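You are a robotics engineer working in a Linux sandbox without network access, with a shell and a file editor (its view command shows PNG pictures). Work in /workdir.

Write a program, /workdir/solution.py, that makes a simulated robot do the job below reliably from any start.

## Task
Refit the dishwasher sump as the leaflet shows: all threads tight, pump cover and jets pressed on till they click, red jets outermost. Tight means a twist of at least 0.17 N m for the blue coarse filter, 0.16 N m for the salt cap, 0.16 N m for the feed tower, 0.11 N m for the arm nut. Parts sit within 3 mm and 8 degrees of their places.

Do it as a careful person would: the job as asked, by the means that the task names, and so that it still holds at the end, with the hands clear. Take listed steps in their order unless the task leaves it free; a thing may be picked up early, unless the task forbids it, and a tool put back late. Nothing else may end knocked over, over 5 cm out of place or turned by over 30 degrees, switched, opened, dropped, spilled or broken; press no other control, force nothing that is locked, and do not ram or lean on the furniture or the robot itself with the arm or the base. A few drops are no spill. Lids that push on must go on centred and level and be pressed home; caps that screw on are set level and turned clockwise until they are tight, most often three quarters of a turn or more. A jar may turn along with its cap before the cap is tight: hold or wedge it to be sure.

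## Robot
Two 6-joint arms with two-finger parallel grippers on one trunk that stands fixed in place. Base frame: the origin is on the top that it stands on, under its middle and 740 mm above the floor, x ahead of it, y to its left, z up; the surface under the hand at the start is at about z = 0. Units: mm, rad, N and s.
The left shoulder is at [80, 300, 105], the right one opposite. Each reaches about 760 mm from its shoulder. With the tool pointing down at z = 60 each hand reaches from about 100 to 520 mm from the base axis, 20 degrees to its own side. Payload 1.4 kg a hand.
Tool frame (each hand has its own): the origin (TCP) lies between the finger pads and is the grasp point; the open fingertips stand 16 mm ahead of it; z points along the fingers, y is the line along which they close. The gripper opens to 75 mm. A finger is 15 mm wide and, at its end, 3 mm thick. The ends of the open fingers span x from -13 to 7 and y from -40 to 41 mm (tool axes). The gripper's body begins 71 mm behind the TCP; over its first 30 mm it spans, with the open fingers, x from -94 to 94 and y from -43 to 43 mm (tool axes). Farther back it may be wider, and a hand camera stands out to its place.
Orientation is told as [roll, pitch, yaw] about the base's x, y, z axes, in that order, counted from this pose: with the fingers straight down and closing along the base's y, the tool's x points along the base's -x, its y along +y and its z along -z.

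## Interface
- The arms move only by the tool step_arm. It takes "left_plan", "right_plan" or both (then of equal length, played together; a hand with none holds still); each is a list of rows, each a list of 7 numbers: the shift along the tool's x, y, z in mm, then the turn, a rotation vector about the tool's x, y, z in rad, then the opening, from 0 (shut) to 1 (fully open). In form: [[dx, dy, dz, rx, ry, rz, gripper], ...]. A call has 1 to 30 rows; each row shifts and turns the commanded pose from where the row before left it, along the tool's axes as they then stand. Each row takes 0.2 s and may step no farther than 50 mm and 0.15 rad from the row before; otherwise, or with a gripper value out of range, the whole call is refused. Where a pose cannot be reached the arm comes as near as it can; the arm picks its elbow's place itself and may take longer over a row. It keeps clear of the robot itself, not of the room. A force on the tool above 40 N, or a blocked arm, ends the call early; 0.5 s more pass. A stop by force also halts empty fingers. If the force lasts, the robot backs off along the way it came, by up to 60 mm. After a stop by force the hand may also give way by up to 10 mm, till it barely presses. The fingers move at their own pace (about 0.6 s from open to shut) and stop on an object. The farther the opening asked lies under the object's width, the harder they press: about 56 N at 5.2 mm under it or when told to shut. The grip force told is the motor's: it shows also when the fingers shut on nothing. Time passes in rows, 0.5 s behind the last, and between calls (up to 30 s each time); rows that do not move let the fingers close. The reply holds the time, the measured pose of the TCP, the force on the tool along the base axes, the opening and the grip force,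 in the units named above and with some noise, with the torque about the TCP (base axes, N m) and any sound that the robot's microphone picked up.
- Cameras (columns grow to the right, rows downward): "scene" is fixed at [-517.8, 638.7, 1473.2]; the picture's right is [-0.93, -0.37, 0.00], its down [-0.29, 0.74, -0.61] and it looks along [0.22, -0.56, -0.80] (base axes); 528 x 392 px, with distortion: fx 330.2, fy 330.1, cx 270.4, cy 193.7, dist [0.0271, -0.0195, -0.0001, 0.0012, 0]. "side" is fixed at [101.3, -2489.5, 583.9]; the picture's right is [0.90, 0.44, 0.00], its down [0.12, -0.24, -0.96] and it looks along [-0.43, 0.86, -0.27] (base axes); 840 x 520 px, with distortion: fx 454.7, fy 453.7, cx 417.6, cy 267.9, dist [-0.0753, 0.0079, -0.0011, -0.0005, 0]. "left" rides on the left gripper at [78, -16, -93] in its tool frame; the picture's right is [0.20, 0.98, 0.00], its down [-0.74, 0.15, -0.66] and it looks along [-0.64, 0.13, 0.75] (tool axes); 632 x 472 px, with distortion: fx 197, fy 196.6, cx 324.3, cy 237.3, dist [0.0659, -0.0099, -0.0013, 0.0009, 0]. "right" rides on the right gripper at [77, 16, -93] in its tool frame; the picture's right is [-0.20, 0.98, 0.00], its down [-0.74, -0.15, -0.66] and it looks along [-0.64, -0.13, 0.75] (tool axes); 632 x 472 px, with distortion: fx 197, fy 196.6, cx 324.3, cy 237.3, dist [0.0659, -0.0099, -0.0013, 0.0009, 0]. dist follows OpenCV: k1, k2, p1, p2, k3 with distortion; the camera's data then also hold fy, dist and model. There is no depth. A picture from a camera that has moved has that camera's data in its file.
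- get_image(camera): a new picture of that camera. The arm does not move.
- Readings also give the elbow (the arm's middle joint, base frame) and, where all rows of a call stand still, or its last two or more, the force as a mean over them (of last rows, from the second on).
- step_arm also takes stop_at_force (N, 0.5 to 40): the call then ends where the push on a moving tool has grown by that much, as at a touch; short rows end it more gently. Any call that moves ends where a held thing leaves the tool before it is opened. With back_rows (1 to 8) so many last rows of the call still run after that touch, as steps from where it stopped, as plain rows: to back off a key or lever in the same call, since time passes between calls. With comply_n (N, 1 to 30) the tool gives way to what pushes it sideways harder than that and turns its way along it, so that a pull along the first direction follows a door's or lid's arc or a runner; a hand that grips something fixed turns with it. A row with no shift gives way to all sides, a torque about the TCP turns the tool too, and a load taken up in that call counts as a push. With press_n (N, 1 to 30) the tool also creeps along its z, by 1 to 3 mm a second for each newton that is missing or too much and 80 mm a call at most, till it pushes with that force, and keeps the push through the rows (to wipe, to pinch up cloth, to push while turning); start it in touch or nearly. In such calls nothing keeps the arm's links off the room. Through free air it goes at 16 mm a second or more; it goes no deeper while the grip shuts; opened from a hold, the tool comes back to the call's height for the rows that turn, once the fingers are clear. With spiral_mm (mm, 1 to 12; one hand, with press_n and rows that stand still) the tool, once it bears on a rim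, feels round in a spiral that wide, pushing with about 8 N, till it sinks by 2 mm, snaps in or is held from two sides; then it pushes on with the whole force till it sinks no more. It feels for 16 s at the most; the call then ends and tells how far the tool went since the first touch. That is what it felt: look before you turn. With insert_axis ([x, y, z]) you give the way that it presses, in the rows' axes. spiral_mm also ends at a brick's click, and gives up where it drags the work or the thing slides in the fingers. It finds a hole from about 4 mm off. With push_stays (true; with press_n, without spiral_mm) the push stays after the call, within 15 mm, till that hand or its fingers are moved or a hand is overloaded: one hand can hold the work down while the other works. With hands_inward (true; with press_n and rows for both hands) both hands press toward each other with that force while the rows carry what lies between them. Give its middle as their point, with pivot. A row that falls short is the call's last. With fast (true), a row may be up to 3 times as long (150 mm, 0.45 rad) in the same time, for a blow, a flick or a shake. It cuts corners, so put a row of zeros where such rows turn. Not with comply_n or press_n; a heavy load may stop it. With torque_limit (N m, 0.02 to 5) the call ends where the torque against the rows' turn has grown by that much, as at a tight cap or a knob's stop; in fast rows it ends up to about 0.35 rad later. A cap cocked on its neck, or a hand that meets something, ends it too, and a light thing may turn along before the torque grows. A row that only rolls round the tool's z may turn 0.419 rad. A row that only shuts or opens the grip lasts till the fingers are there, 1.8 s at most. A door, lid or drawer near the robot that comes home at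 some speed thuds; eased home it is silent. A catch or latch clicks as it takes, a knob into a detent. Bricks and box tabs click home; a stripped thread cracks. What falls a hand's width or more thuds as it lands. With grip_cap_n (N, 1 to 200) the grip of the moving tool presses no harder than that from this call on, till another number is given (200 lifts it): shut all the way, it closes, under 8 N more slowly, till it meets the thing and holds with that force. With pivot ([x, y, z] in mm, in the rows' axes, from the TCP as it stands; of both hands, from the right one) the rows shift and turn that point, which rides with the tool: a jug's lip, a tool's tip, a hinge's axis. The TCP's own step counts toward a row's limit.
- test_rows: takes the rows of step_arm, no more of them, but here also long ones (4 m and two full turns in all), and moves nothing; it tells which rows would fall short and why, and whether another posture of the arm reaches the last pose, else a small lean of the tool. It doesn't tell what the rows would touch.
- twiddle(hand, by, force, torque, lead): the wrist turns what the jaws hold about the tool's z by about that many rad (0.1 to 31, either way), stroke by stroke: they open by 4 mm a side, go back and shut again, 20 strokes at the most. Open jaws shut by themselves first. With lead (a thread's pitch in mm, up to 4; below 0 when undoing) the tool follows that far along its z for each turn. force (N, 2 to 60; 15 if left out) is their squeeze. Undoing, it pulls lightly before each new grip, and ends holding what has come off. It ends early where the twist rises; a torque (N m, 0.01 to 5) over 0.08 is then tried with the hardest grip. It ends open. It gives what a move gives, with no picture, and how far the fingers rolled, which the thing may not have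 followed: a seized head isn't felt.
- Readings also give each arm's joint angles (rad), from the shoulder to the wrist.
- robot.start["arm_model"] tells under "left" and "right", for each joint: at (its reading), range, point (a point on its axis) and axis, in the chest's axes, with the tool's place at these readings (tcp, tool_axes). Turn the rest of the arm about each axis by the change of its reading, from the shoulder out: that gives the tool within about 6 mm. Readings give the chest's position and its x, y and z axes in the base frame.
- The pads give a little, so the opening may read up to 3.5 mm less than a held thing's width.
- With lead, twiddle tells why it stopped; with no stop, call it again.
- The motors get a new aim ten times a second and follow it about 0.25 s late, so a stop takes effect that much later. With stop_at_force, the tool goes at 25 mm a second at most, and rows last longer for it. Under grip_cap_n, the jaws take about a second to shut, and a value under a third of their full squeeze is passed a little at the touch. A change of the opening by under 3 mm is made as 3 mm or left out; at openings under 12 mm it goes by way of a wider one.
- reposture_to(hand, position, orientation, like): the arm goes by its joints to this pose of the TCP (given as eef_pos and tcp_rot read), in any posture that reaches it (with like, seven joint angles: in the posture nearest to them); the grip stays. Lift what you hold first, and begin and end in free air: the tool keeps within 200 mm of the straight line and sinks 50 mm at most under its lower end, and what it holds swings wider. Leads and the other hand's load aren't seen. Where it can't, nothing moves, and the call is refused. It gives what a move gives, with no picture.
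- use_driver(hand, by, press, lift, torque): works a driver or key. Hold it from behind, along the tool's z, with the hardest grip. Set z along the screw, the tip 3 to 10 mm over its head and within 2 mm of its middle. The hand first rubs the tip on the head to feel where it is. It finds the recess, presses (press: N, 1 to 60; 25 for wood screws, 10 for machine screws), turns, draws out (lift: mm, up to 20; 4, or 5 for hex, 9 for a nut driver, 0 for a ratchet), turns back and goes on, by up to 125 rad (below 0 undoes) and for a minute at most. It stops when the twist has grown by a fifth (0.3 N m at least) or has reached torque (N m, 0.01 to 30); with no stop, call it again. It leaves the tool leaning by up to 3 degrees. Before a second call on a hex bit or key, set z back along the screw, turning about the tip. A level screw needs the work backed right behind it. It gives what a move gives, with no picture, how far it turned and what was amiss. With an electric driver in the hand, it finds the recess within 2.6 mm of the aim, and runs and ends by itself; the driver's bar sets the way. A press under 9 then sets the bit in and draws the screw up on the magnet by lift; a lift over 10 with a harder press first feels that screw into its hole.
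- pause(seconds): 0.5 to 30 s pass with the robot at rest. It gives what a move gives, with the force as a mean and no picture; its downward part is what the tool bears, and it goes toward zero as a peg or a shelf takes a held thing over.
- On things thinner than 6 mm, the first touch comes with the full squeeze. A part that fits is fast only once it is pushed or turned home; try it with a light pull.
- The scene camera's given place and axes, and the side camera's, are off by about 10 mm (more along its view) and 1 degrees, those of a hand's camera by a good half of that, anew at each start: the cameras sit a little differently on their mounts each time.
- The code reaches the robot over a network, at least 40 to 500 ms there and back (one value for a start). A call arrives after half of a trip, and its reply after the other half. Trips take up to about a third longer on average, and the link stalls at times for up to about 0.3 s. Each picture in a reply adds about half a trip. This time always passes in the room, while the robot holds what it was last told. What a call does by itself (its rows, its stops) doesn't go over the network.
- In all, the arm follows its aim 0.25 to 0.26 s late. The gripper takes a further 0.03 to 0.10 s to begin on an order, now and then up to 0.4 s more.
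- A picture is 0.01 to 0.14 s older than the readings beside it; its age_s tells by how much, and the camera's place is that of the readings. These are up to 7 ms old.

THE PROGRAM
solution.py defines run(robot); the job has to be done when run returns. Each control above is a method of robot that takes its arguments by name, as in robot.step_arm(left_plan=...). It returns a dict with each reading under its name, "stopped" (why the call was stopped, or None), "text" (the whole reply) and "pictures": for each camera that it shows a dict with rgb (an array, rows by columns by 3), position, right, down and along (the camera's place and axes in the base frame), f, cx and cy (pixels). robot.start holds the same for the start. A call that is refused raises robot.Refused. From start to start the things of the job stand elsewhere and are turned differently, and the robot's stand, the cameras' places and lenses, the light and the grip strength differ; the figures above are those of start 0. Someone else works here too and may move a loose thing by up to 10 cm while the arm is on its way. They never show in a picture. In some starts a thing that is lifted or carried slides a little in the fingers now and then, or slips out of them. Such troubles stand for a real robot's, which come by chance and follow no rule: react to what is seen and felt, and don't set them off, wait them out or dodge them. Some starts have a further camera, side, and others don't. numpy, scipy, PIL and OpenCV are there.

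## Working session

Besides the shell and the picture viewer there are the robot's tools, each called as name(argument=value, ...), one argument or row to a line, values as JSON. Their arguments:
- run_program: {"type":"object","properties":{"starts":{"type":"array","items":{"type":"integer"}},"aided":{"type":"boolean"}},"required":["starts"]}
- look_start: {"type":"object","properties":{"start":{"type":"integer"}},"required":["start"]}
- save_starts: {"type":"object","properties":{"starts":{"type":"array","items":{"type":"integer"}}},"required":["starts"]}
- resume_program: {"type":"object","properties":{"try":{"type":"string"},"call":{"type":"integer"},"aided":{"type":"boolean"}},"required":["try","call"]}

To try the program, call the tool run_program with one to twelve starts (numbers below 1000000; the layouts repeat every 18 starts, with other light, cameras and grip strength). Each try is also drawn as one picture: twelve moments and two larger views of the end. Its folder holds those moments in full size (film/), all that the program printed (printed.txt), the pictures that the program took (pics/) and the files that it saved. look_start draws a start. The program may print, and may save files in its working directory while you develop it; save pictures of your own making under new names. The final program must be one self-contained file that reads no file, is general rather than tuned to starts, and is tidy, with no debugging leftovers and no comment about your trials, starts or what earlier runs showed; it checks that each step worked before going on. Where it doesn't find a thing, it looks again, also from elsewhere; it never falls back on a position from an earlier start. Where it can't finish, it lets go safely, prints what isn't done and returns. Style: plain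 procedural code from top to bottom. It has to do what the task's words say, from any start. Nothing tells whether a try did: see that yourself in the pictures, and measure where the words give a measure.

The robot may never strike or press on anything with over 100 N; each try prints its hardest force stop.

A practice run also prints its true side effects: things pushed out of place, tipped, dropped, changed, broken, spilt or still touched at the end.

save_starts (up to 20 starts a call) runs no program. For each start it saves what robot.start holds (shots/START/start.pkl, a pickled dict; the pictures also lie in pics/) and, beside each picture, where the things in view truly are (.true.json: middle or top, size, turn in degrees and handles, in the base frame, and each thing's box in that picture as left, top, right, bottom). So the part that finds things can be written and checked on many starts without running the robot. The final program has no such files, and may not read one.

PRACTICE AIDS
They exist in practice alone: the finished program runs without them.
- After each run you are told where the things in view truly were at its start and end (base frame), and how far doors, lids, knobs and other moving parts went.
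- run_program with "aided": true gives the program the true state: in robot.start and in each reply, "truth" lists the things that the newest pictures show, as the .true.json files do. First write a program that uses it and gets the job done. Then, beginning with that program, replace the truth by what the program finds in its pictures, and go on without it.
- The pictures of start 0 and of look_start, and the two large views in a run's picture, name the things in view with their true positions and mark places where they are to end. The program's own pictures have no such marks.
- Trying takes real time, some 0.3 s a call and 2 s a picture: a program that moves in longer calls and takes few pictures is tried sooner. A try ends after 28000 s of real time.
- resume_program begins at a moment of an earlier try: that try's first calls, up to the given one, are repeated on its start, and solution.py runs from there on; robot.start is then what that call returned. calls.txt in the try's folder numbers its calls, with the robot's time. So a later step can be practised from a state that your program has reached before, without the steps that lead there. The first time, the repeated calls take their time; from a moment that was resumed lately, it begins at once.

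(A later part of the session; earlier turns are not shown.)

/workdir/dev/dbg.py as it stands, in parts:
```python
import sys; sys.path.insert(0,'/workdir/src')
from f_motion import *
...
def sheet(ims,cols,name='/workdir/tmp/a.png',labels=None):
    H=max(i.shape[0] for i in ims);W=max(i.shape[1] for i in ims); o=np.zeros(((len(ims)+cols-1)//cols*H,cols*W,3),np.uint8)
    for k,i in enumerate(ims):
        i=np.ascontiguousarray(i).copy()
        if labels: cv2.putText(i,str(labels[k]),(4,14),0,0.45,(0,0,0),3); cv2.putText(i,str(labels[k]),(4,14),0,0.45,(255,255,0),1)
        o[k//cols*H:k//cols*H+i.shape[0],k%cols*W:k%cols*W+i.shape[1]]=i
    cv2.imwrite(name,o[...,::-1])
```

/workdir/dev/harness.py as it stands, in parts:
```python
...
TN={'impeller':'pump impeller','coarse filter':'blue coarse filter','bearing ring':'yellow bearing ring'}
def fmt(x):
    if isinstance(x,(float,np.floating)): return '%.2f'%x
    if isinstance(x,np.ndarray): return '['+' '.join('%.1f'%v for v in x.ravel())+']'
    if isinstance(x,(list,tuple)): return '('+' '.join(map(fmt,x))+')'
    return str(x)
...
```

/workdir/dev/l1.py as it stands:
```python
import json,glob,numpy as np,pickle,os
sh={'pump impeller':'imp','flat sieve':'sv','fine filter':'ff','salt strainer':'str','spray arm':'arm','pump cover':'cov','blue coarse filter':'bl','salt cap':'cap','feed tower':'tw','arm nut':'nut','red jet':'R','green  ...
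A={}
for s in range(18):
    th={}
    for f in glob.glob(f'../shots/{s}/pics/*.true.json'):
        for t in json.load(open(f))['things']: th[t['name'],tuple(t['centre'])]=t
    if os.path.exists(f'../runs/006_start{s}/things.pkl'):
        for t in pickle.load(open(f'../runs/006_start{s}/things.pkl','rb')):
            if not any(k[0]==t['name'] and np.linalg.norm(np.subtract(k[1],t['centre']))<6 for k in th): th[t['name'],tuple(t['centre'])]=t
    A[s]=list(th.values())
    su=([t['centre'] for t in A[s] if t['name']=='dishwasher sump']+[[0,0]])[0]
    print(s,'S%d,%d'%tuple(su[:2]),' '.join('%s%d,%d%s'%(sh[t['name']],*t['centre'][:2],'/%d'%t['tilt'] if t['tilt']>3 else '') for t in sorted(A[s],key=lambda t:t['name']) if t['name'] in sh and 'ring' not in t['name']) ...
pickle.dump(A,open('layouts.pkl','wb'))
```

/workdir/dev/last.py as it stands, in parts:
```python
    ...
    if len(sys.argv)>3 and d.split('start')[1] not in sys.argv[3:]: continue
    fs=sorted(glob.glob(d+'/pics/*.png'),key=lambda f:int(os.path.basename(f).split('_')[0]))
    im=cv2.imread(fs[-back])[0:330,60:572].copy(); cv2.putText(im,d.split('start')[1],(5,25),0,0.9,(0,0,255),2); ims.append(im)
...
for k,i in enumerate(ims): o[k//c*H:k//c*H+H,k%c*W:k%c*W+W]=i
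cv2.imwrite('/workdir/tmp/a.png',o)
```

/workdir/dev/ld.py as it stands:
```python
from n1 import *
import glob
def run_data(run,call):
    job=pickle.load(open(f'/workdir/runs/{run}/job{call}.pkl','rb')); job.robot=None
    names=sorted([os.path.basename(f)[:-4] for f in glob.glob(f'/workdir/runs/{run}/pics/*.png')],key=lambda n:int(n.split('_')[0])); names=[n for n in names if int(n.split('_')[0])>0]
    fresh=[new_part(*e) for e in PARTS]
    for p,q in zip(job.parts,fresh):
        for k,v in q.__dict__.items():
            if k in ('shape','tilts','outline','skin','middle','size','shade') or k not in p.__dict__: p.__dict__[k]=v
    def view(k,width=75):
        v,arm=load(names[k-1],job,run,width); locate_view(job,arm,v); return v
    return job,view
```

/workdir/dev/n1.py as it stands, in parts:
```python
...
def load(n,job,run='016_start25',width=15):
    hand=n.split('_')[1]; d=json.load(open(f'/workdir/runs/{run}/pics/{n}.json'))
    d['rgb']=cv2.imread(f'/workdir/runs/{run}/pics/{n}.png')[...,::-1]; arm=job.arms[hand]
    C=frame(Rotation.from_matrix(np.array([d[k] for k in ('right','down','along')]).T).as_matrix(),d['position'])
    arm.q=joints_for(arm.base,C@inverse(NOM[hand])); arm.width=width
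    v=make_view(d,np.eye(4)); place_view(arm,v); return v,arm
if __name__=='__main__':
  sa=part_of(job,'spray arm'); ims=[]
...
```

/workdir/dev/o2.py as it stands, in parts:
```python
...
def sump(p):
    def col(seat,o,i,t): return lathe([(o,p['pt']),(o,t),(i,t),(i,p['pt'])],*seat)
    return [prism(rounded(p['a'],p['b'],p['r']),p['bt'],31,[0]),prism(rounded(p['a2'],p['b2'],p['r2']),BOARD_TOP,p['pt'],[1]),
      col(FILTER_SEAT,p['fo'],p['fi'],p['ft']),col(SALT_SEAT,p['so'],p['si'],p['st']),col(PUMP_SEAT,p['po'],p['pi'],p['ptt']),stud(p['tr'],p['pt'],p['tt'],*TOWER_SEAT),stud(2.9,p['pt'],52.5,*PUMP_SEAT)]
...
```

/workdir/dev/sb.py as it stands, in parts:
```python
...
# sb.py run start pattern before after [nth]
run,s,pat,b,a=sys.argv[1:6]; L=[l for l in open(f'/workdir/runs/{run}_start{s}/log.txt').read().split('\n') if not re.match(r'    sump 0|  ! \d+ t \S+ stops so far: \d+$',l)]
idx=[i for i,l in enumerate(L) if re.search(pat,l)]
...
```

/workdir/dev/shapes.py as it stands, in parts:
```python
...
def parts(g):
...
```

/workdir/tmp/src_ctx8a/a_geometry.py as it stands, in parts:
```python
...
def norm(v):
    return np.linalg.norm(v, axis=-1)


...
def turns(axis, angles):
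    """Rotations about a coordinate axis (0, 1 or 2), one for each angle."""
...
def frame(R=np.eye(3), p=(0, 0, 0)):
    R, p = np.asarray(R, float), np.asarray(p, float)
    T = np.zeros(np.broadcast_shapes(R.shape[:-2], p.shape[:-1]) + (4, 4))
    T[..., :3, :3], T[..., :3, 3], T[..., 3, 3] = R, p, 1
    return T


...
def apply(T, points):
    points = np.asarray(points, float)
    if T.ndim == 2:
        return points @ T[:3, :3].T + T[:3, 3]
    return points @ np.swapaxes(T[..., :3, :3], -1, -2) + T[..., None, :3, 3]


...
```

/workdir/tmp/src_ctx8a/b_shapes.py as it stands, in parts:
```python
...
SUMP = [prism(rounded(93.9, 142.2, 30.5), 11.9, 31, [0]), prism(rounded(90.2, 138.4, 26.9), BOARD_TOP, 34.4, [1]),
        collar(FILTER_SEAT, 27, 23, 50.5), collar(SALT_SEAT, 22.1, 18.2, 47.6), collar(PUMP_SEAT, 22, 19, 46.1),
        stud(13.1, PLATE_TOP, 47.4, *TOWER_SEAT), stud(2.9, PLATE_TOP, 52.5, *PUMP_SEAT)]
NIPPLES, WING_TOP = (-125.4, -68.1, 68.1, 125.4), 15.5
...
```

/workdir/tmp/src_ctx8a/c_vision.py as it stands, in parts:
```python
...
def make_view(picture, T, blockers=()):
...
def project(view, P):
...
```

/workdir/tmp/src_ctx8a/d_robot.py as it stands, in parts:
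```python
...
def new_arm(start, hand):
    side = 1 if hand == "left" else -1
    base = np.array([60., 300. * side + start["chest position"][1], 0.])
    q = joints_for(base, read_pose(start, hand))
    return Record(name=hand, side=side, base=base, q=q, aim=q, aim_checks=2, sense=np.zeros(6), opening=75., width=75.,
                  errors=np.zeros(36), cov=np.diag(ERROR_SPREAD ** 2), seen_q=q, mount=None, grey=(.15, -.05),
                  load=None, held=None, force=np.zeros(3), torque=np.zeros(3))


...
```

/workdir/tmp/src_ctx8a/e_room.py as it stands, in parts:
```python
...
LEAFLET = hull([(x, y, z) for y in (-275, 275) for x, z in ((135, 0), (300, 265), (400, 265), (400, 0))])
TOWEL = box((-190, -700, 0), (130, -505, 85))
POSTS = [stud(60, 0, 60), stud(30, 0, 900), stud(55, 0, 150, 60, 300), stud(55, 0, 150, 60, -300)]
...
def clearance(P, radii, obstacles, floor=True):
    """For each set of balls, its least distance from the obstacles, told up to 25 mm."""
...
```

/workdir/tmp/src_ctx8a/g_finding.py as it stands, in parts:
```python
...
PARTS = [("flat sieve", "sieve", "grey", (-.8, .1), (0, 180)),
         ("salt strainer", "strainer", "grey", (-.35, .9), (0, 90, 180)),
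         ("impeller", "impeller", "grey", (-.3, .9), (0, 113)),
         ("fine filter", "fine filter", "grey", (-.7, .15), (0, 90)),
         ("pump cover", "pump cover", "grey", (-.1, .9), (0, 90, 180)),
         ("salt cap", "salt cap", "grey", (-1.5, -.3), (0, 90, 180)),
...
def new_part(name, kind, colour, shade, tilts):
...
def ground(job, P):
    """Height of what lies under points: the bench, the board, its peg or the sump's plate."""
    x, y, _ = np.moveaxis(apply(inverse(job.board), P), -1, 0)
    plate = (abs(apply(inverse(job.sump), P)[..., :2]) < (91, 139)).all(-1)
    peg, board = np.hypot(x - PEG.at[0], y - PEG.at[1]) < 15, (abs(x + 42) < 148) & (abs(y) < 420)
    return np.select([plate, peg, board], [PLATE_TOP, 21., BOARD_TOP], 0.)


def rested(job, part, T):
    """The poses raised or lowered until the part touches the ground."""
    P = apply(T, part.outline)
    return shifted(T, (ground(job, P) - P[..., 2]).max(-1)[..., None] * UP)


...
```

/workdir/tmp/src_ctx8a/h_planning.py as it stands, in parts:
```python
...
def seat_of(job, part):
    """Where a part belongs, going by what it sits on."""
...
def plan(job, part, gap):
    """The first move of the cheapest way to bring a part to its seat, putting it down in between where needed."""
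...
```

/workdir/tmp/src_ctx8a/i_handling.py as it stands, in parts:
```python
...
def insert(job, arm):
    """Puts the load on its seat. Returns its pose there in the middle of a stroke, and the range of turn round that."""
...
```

```bash
cd /workdir; cat > dev/jets.py <<'E'
# last picture of a run that shows each nipple (by the camera's reported pose), cropped round it
import sys,glob,cv2,os,json,numpy as np
sys.path.insert(0,'/workdir/src'); from c_vision import *
run=sys.argv[1]; ims=[]
for a in sys.argv[2:]:
    s,y0=a.split(':'); d=f'/workdir/runs/{run}_start{s}'
    fs=sorted(glob.glob(d+'/pics/*.png'),key=lambda f:-int(os.path.basename(f).split('_')[0]))
    for y in (-125,-68,68,125):
        P=np.array([422,float(y0)+y,131])
        for f in fs:
            j=json.load(open(f[:-3]+'json')); j['rgb']=cv2.imread(f)
            v=make_view(j,frame(np.array([j[k] for k in ('right','down','along')]).T,j['position'])); u=project(v,P)
            if 30<u[0]<600 and 25<u[1]<215 and norm(P-v.T[:3,3])<260:
                im=cv2.getRectSubPix(j['rgb'],(130,130),tuple(map(float,u))); im=cv2.resize(im,(200,200),interpolation=cv2.INTER_CUBIC)
                cv2.putText(im,f'{s} y{y} p{os.path.basename(f)[:3]}',(3,14),0,0.5,(255,0,255),1); ims.append(im); break
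        else: ims.append(np.zeros((200,200,3),np.uint8))
c=8; o=np.zeros(((len(ims)+c-1)//c*200,c*200,3),np.uint8)
for k,i in enumerate(ims): o[k//c*200:k//c*200+200,k%c*200:k%c*200+200]=i
cv2.imwrite('/workdir/tmp/a.png',o)
E
python dev/jets.py 020 58:60 59:160 60:60 61:60 62:-40 66:160
```

```text
(no output)
```

View /workdir/tmp/a.png

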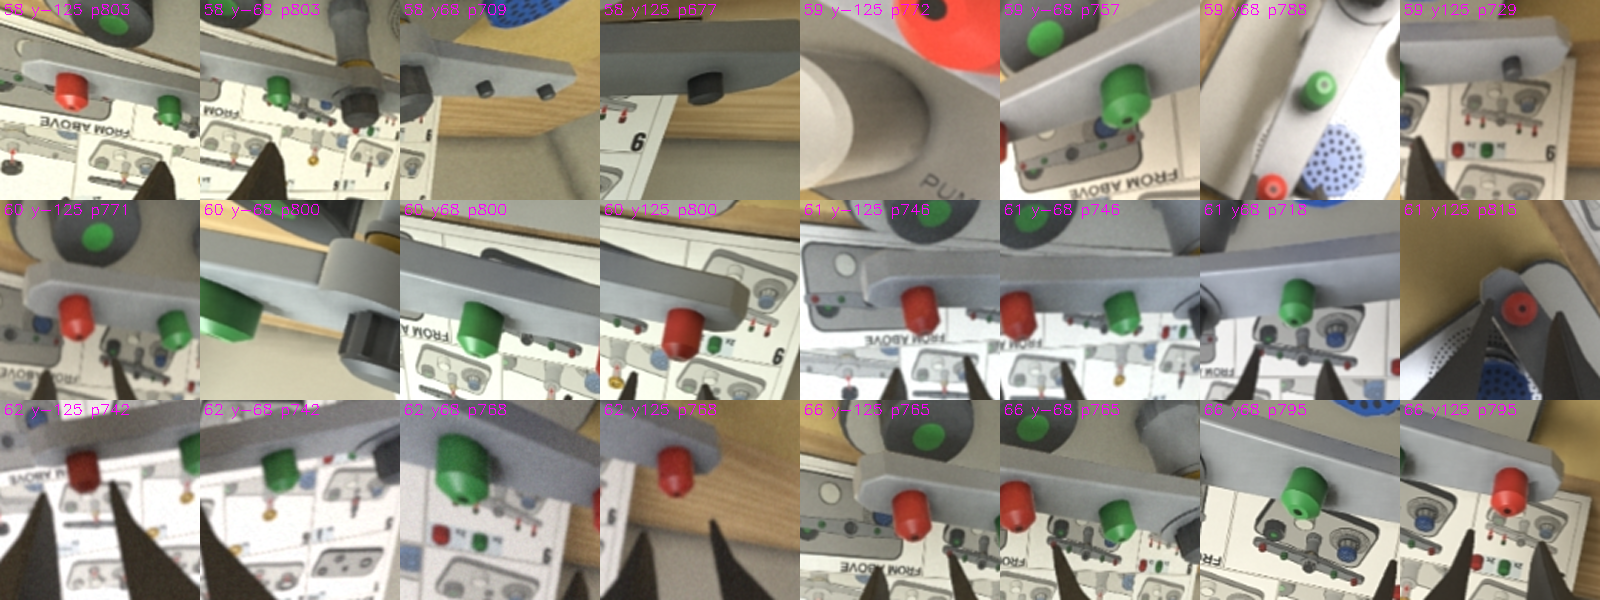

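```bash
cd /workdir; python - <<'E'
import glob,os,cv2,numpy as np
ims=[]
for s,lo,hi in ((58,735,775),(59,740,775)):
    fs=sorted(glob.glob(f'runs/020_start{s}/pics/*.png'),key=lambda f:int(os.path.basename(f).split('_')[0]))
    fs=[f for f in fs if lo<=int(os.path.basename(f).split('_')[0])<=hi][-10:]
    for f in fs:
        im=cv2.resize(cv2.imread(f)[:400],(316,200),interpolation=cv2.INTER_AREA); cv2.putText(im,f'{s} '+os.path.basename(f),(3,14),0,0.5,(255,0,255),1); ims.append(im)
c=5; o=np.zeros(((len(ims)+c-1)//c*200,c*316,3),np.uint8)
for k,i in enumerate(ims): o[k//c*200:k//c*200+200,k%c*316:k%c*316+316]=i
cv2.imwrite('tmp/a.png',o)
E
cd dev; python l1.py | cut -c1-260
```

```text
0 S400,10 nut179,157 bl325,415 tw318,303/91 ff470,400 sv433,245 G449,-273 G324,-235 cov283,-309 imp161,-72 R482,-201 R529,-340/180 cap392,-378 str317,-173 arm246,10
1 S400,-40 nut195,244 bl322,345 tw335,194/91 ff475,325 sv433,195 G491,-470 G434,-440 cov222,-213 imp201,-411/27 R386,-218 R382,-426 cap455,-359 str343,-255 arm148,-7
2 S400,160 nut181,375 bl323,541 tw356,422/91 ff409,556 sv457,384 G461,-196 G306,-180 cov194,-142/15 imp172,42 R497,-106 R389,-16 cap442,-273/16 str301,-32 arm246,160
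3 S400,60 nut280,345 bl488,473 tw347,349/91 ff355,427 sv457,352 G419,-218 G306,-320 cov188,-228/13 imp242,-329 R415,-136 R412,-368 cap479,-262 str362,-157 arm186,78
4 S400,60 nut152,355 bl292,372 tw464,452/87 ff354,471 sv433,295 G432,-329 G495,-369/90 cov227,-273 imp238,-107 R530,-158/134 R482,-253 cap322,-280 str375,-127 arm245,97
5 S400,160 nut162,392 bl377,517 tw532,716/91 ff515,441/24 sv341,406 G523,-206/134 G298,-76 cov272,-220 imp172,-58 R458,-14 R392,-139 cap426,-273/16 str343,-55 arm219,177
6 S400,60 nut223,247 bl420,446 tw327,281/91 ff330,525/90 sv433,295 G409,-182 G388,-411/90 cov273,-188 imp156,-79 R493,-130 R441,-342 cap296,-312 str343,-155 arm246,60
7 S400,60 nut148,312 bl294,459 tw502,470/80 ff403,390 sv433,295 G401,-170 G298,-175 cov172,-84 imp162,85 R456,-105 R410,-378/134 cap479,-350 str399,-123 arm246,60
8 S400,-40 nut194,211 bl343,351 tw333,215 ff473,318 sv433,195 G485,-388 cov248,-25 imp154,20 R428,-210 R483,-324 cap326,-355 str373,-219 arm166,-316
9 S400,60 bl326,473 tw333,315 ff436,492/21 sv432,308 G348,-209 G411,-251 cov251,-193 imp171,58 R492,-158 R404,-298 cap507,-357/15 str348,-116 arm246,60
10 S0,0 nut182,459 bl462,396 tw343,475/91 ff327,572 sv445,534 G477,-269 G353,-252 cov279,-157 imp150,-11 R514,-42 R377,-209 cap437,-201 str313,-36 arm230,127
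11 S400,10 nut251,356 bl332,401 tw418,417/91 ff438,355 sv433,245 G501,-372 G355,-245 cov229,-345 imp249,-175 R392,-170 R297,-272 cap360,-336 str343,-205 arm203,67/17
12 S400,160 nut170,335 bl301,487 tw333,415 ff358,622/90 sv433,395 G343,-143 G413,-86 cov218,-155 imp177,23 R451,-48 R313,-218 cap509,-234/24 str343,-55 arm246,160
13 S350,-40 nut125,241 bl356,295 tw265,385/80 ff417,393/20 sv383,195 G349,-261 G443,-287 cov117,-167 imp150,-410/26 R398,-230 R425,-443 cap295,-331 str286,-232 arm196,-40
14 S400,110 nut198,356/23 bl393,569/82 tw295,435/91 ff494,446 sv433,345 G396,-297 G532,-308/134 cov162,-203 imp177,9 R412,-86 R515,-233/90 cap424,-206 str479,-79 arm246,110
15 S0,0 nut194,382 bl345,581/82 tw320,457/91 ff440,488 sv433,345 G400,-254 cov168,-132 R404,-102 R515,-117/90 cap409,-175 str350,-93 arm246,110
16 S400,260 nut176,508 bl403,705/82 tw331,593/91 ff521,641/18 sv433,495 G482,2 G407,-168 cov194,-74/16 imp203,-3/32 R521,49/90 R416,-101 cap344,-11 str450,64 arm217,317
17 S400,260 nut171,590 bl437,704/82 tw364,678/80 ff337,604 sv433,495 G404,-52 G515,-74 cov188,-79/13 imp252,22 R471,71 R427,-155 cap290,-105 str356,43 arm204,225/23
```

View /workdir/tmp/a.png

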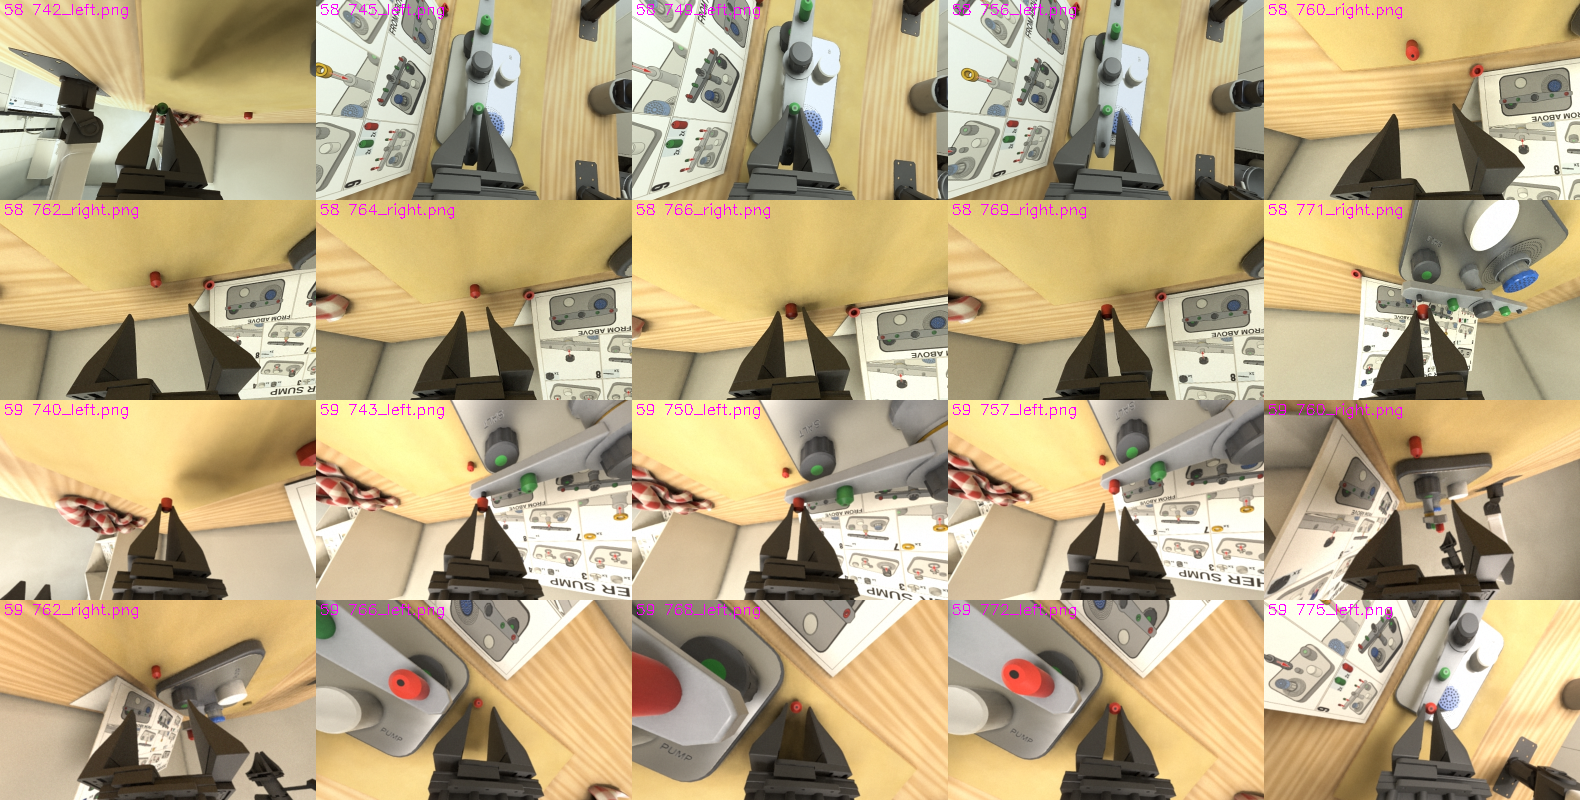

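```bash
cd /workdir/dev; cat l1.py; cat > m1.py <<'E'
# feasibility map of plan() for one part over the bench
from harness import *
name,tilt,y0,x0=sys.argv[1],float(sys.argv[2]),float(sys.argv[3]),float(sys.argv[4]); xs=eval(sys.argv[5]); ys=eval(sys.argv[6])
job=pickle.load(open('/workdir/runs/019_start36/job24.pkl','rb')); job.robot=None; job.rng=np.random.default_rng(0)
job.sump=job.board=frame(p=(x0,y0,0)); job.parts=[new_part(*e) for e in PARTS]
for a in job.arms.values(): a.errors[:]=0; a.base[1]=300*a.side
part=next(p for p in job.parts if p.name==name)
for p in job.parts:
    if p is part or p.kind=='jet': break
    p.T=frame(turns(2,np.pi/2),seat_of(job,p).T[:3,3]); p.seated=True
part.nipple=125.4
rng=np.random.default_rng(0)
print('     ',*['%4d'%y for y in ys])
for x in xs:
    row=[]
    for y in ys:
        R=turns(2,rng.random()*6.28)@turns(1,np.radians(tilt)); part.T=rested(job,part,frame(R,np.array([x,y,0])-R@part.middle))
        if clearance(apply(part.T,part.outline)[None],0,[(SUMP,job.sump),([LEAFLET,TOWEL],job.board),(POSTS,np.eye(4))],False)[0]<-1: row.append('   #'); continue
        k=next((k for k,g in enumerate((7,3.5)) if plan(job,part,g)),None); row.append('   '+('X' if k is None else '.o'[k]))
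    print('%5d'%x,*row,flush=True)
E
(timeout 550 python m1.py "arm nut" 0 60 400 "range(100,200,12)" "range(200,420,20)" > ../tmp/o1.txt &  timeout 550 python m1.py "red jet" 134 60 400 "range(490,570,10)" "range(-260,-60,20)" > ../tmp/o2.txt; wait); cat ../tmp/o1.txt ../tmp/o2.txt
```

```text
import json,glob,numpy as np,pickle,os
sh={'pump impeller':'imp','flat sieve':'sv','fine filter':'ff','salt strainer':'str','spray arm':'arm','pump cover':'cov','blue coarse filter':'bl','salt cap':'cap','feed tower':'tw','arm nut':'nut','red jet':'R','green jet':'G','yellow bearing ring':'ring'}
A={}
for s in range(18):
    th={}
    for f in glob.glob(f'../shots/{s}/pics/*.true.json'):
        for t in json.load(open(f))['things']: th[t['name'],tuple(t['centre'])]=t
    if os.path.exists(f'../runs/006_start{s}/things.pkl'):
        for t in pickle.load(open(f'../runs/006_start{s}/things.pkl','rb')):
            if not any(k[0]==t['name'] and np.linalg.norm(np.subtract(k[1],t['centre']))<6 for k in th): th[t['name'],tuple(t['centre'])]=t
    A[s]=list(th.values())
    su=([t['centre'] for t in A[s] if t['name']=='dishwasher sump']+[[0,0]])[0]
    print(s,'S%d,%d'%tuple(su[:2]),' '.join('%s%d,%d%s'%(sh[t['name']],*t['centre'][:2],'/%d'%t['tilt'] if t['tilt']>3 else '') for t in sorted(A[s],key=lambda t:t['name']) if t['name'] in sh and 'ring' not in t['name']))
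pickle.dump(A,open('layouts.pkl','wb'))
       200  220  240  260  280  300  320  340  360  380  400
  100    .    .    X    #    #    #    #    #    X    .    .
  112    .    .    X    #    #    #    #    #    X    .    .
  124    .    .    .    X    #    #    #    X    .    .    .
  136    .    .    .    .    X    X    X    .    .    .    .
  148    .    .    .    .    .    .    .    .    .    .    .
  160    .    .    .    .    .    .    .    .    .    .    .
  172    .    .    .    .    .    .    .    .    .    .    .
  184    .    .    .    .    .    .    .    .    .    .    .
  196    .    .    .    .    .    .    .    .    .    .    .
      -260 -240 -220 -200 -180 -160 -140 -120 -100  -80
  490    .    .    .    .    .    .    .    .    .    .
  500    .    .    .    .    .    .    .    .    .    X
  510    X    .    .    .    .    .    .    X    .    .
  520    X    .    .    X    .    X    .    X    X    X
  530    .    .    .    X    X    X    X    X    X    X
  540    .    .    X    #    #    #    #    #    #    #
  550    .    .    #    #    #    #    #    #    #    #
  560    .    .    #    #    #    #    #    #    #    #
```

```bash
cd /workdir/dev; cat > q5.py <<'E'
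from ld import *
ims=[]
for run,ks in (('019_start33',(2,8)),('019_start49',(2,8)),('019_start41',(2,8)),('019_start44',(2,8)),('015_start22',(2,8)),('015_start34',(1,2))):
    job,view=run_data(run,24)
    for k in ks:
        v=view(k); im=v.rgb.copy()
        for y,c in ((275,(255,0,255)),(215,(0,255,255))):
          for s in (1,-1):
            for a,b in (((135,s*y,0),(300,s*y,265)),((135,s*y,0),(135,0,0)),((135,s*y,0),(400,s*y,0))):
                for u in project(v,apply(job.board,np.linspace(a,b,40))): cv2.circle(im,tuple(map(int,u)),1,c,-1)
        ims.append(im[40:400,60:570])
sheet(ims,4)
E
python q5.py
```

```text
(no output)
```

View /workdir/tmp/a.png

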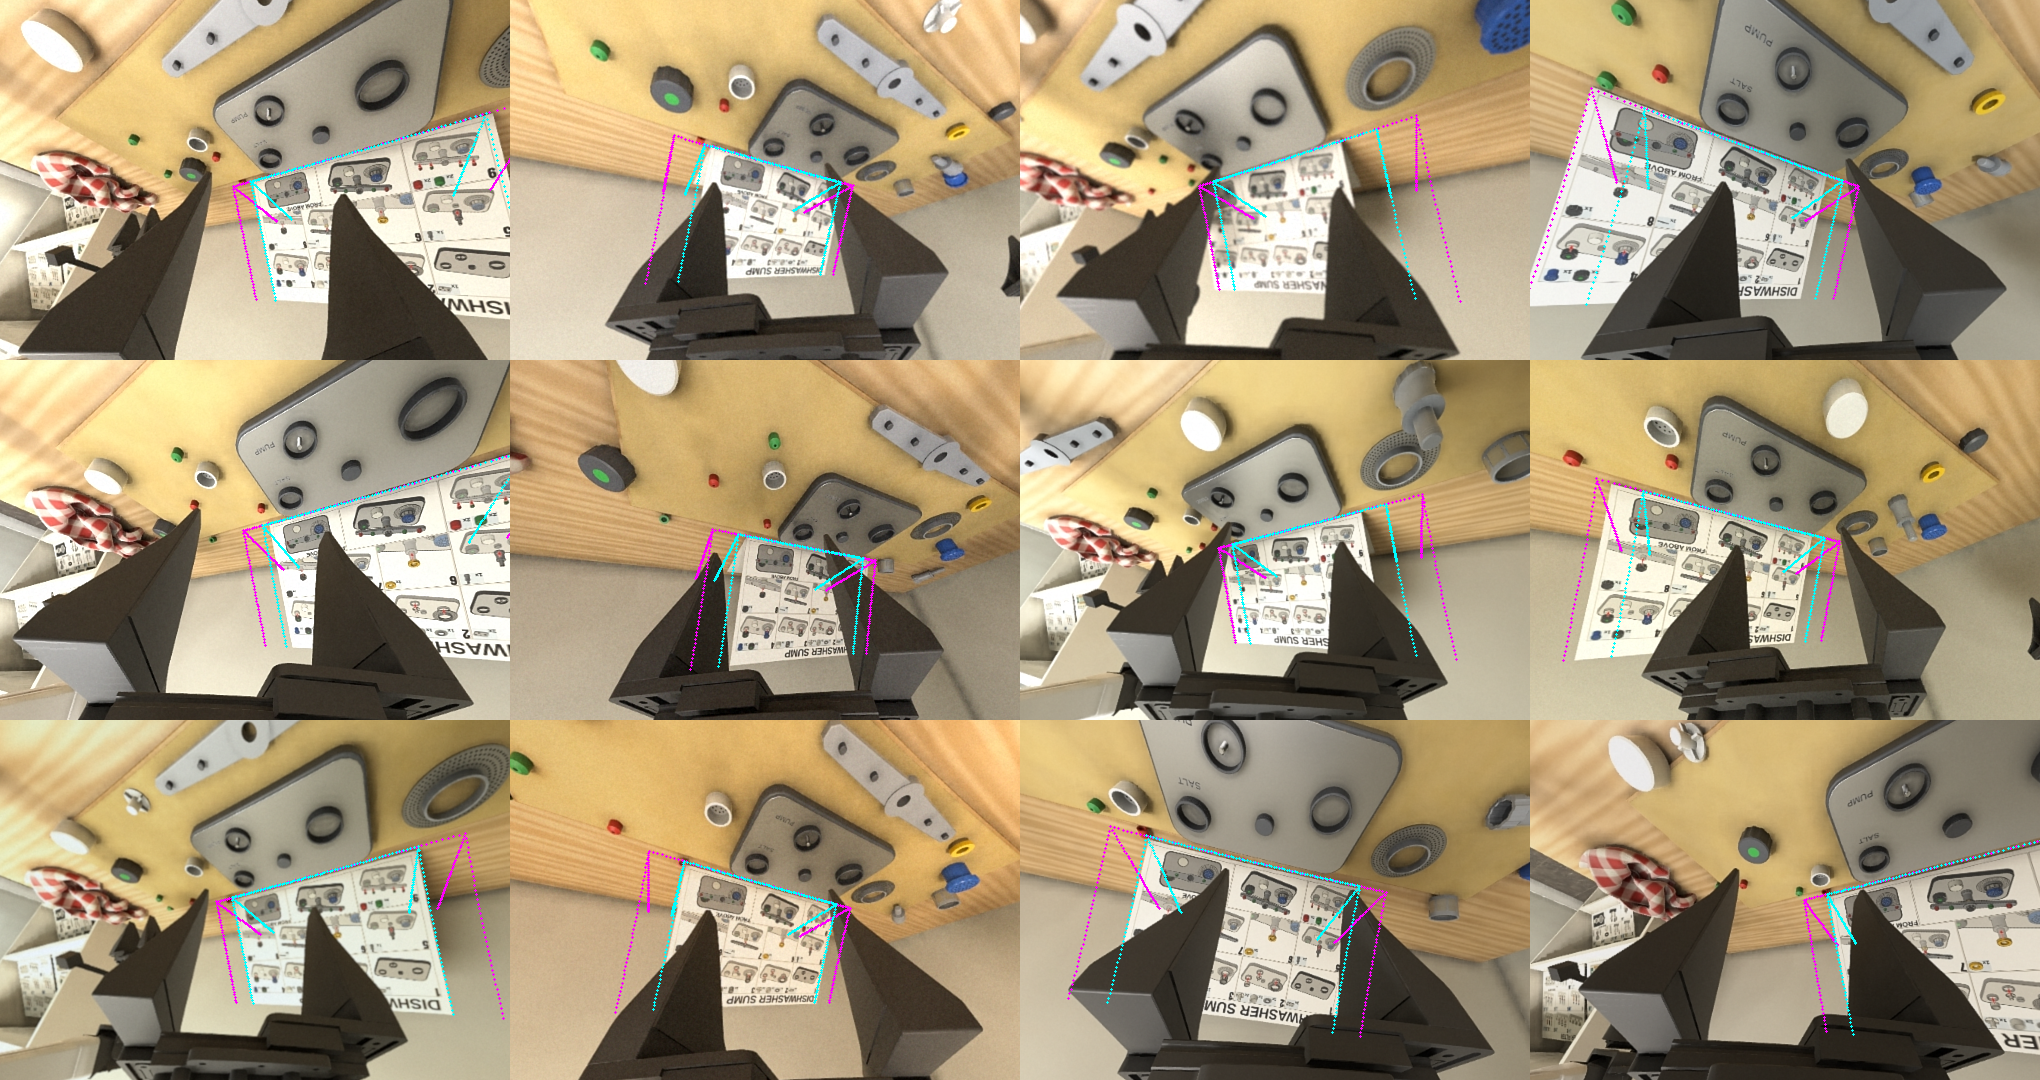

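```bash
cd /workdir/dev; cat > m2.py <<'E'
# Monte Carlo of plan() on plausible poses
from harness import *
A=pickle.load(open('layouts.pkl','rb')); TN2={v:k for k,v in TN.items()}
S0={10:(400,160),15:(400,110)}; obs={}
for s,th in A.items():
    su=S0.get(s) or [t['centre'][:2] for t in th if t['name']=='dishwasher sump'][0]
    for t in th:
        n=TN2.get(t['name'],t['name']).replace('green','red')
        if n in [p[0] for p in PARTS] and n!='bearing ring': obs.setdefault(n,[]).append((np.subtract(t['centre'][:2],su),t['tilt'],su,t['yaw']))
job=pickle.load(open('/workdir/runs/019_start36/job24.pkl','rb')); job.robot=None; job.rng=np.random.default_rng(0)
for a in job.arms.values(): a.errors[:]=0; a.base[1]=300*a.side
def draw(name,rng):
    while True:
        rel,tilt,su,yaw=obs[name][rng.integers(len(obs[name]))]
        if rng.random()<.4: su=obs[name][rng.integers(len(obs[name]))][2]
        job.sump=job.board=frame(p=(*su,0)); job.parts=[new_part(*e) for e in PARTS]
        part=next(p for p in job.parts if p.name==name); part.nipple=rng.choice(NIPPLES)
        for p in job.parts:
            if p is part or p.kind=='jet': break
            p.T=frame(turns(2,np.pi/2),seat_of(job,p).T[:3,3]); p.seated=True
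        xy=rel+su+rng.normal(0,30,2); t=part.tilts[np.abs(part.tilts-np.radians(tilt)).argmin()]
        if part.kind=='jet' and ground(job,np.r_[xy,0])==0: t=rng.choice(part.tilts)
        R=turns(2,np.radians(yaw)+rng.normal(0,.2) if part.kind=='spray arm' else rng.random()*6.28)@turns(1,t)
        part.T=rested(job,part,frame(R,np.r_[xy,0]-R@part.middle)); P=apply(part.T,part.outline)
        if np.ptp(ground(job,P[P[:,2]<P[:,2].min()+11]))>0: continue
        if clearance(P[None],0,[(SUMP,job.sump),([LEAFLET,TOWEL],job.board)],False)[0]<1 or clearance(P[None],0,[(POSTS,np.eye(4))],False)[0]<16: continue
        return part,xy,t
if __name__=='__main__':
  rng=np.random.default_rng(int(sys.argv[1])); fails=[]
  for name in sys.argv[3:]:
    c=[0,0,0]; t0=time.time()
    for n in range(int(sys.argv[2])):
        part,xy,t=draw(name,rng); k=next((k for k,g in enumerate((7,3.5)) if plan(job,part,g)),2); c[k]+=1
        if k==2: print('   X',name,fmt(xy),'sump',fmt(job.sump[:2,3]),'tilt %d'%np.degrees(t),fmt(part.T[:3,2]),flush=True); fails.append((name,job.sump,part.T,part.nipple))
    print(name,c,'%.0fs'%(time.time()-t0),flush=True)
  pickle.dump(fails,open(f'../tmp/fails{sys.argv[1]}.pkl','wb'))
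E
export OMP_NUM_THREADS=1 OPENBLAS_NUM_THREADS=1; (timeout 570 python m2.py 1 70 "red jet" "red jet" "arm nut" "feed tower" "spray arm" > ../tmp/o1.txt 2>&1 &  timeout 570 python m2.py 2 60 "flat sieve" "salt strainer" impeller "fine filter" "pump cover" "salt cap" "coarse filter" > ../tmp/o2.txt 2>&1; wait); cat ../tmp/o1.txt ../tmp/o2.txt
```

```text
red jet [70, 0, 0] 64s
   X red jet [439.6 -368.7] sump [400.0 60.0] tilt 134 [0.7 -0.2 -0.7]
red jet [69, 0, 1] 63s
arm nut [70, 0, 0] 10s
feed tower [70, 0, 0] 47s
spray arm [70, 0, 0] 7s
flat sieve [60, 0, 0] 5s
salt strainer [60, 0, 0] 11s
impeller [60, 0, 0] 6s
fine filter [60, 0, 0] 9s
pump cover [60, 0, 0] 13s
salt cap [60, 0, 0] 9s
coarse filter [60, 0, 0] 8s
```

```bash
cd /workdir/dev; cat > m3.py <<'E'
from m2 import *
def draw_edge(rng):
    while True:
        su=(400,rng.choice([-40,10,60,60,60,110,160,160,260])); job.sump=job.board=frame(p=(*su,0)); job.parts=[new_part(*e) for e in PARTS]
        part=job.parts[-1]; part.nipple=rng.choice(NIPPLES)
        for p in job.parts[:11]: p.T=frame(turns(2,np.pi/2),seat_of(job,p).T[:3,3]); p.seated=True
        d=rng.uniform(8,27); xy=np.add(su,(106+d,rng.uniform(-440,-170)) if rng.random()<.65 else (rng.uniform(-100,110),-420-d))
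        t=np.radians(rng.choice([90,90,134,134,180,0])); R=turns(2,rng.random()*6.28)@turns(1,t)
        part.T=rested(job,part,frame(R,np.r_[xy,0]-R@part.middle)); P=apply(part.T,part.outline)
        if ground(job,P).max()>0 or clearance(P[None],0,[([LEAFLET],job.board)],False)[0]<0: continue
        return part,xy,t
if __name__=='__main__':
  rng=np.random.default_rng(int(sys.argv[1])); c=[0,0,0]; fails=[]
  for n in range(int(sys.argv[2])):
    part,xy,t=draw_edge(rng); k=next((k for k,g in enumerate((7,3.5)) if plan(job,part,g)),2); c[k]+=1
    if k==2: print('   X',fmt(xy),'rel',fmt(xy-job.sump[:2,3]),'tilt %d'%np.degrees(t),fmt(part.T[:3,2]),flush=True); fails.append((part.name,job.sump,part.T,part.nipple))
  print(c); pickle.dump(fails,open(f'../tmp/fails{sys.argv[1]}.pkl','wb'))
E
export OMP_NUM_THREADS=1 OPENBLAS_NUM_THREADS=1; (timeout 570 python m3.py 3 80 > ../tmp/o1.txt 2>&1 &  timeout 570 python m3.py 4 80 > ../tmp/o2.txt 2>&1; wait); cat ../tmp/o1.txt ../tmp/o2.txt
```

```text
   X [422.3 -272.5] rel [22.3 -432.5] tilt 90 [-0.9 0.4 0.0]
   X [323.9 -471.0] rel [-76.1 -431.0] tilt 134 [-0.6 0.5 -0.7]
   X [517.9 -299.5] rel [117.9 -359.5] tilt 134 [-0.1 -0.7 -0.7]
   X [528.5 -68.3] rel [128.5 -228.3] tilt 90 [0.5 0.8 0.0]
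   X [484.0 -419.5] rel [84.0 -429.5] tilt 90 [0.7 0.8 0.0]
   X [518.0 -434.6] rel [118.0 -394.6] tilt 90 [0.8 -0.6 0.0]
   X [520.2 -142.4] rel [120.2 -402.4] tilt 134 [0.2 -0.7 -0.7]
   X [424.4 -472.9] rel [24.4 -432.9] tilt 90 [0.8 -0.6 0.0]
   X [447.5 -273.0] rel [47.5 -433.0] tilt 134 [-0.5 0.5 -0.7]
[62, 9, 9]
   X [403.3 -373.1] rel [3.3 -433.1] tilt 134 [-0.7 0.1 -0.7]
   X [517.2 -120.1] rel [117.2 -180.1] tilt 90 [-0.7 0.7 0.0]
   X [519.4 -37.4] rel [119.4 -197.4] tilt 90 [-0.7 0.8 0.0]
   X [519.4 -175.5] rel [119.4 -235.5] tilt 90 [-0.7 -0.7 0.0]
   X [361.4 -470.0] rel [-38.6 -430.0] tilt 90 [0.2 1.0 0.0]
   X [361.5 -270.6] rel [-38.5 -430.6] tilt 134 [-0.7 0.1 -0.7]
   X [514.7 -258.1] rel [114.7 -318.1] tilt 134 [-0.1 -0.7 -0.7]
   X [518.7 -82.7] rel [118.7 -192.7] tilt 134 [-0.5 -0.5 -0.7]
   X [519.1 -240.6] rel [119.1 -300.6] tilt 90 [0.7 -0.8 0.0]
   X [517.8 -81.8] rel [117.8 -341.8] tilt 90 [-0.8 -0.6 0.0]
[65, 5, 10]
```

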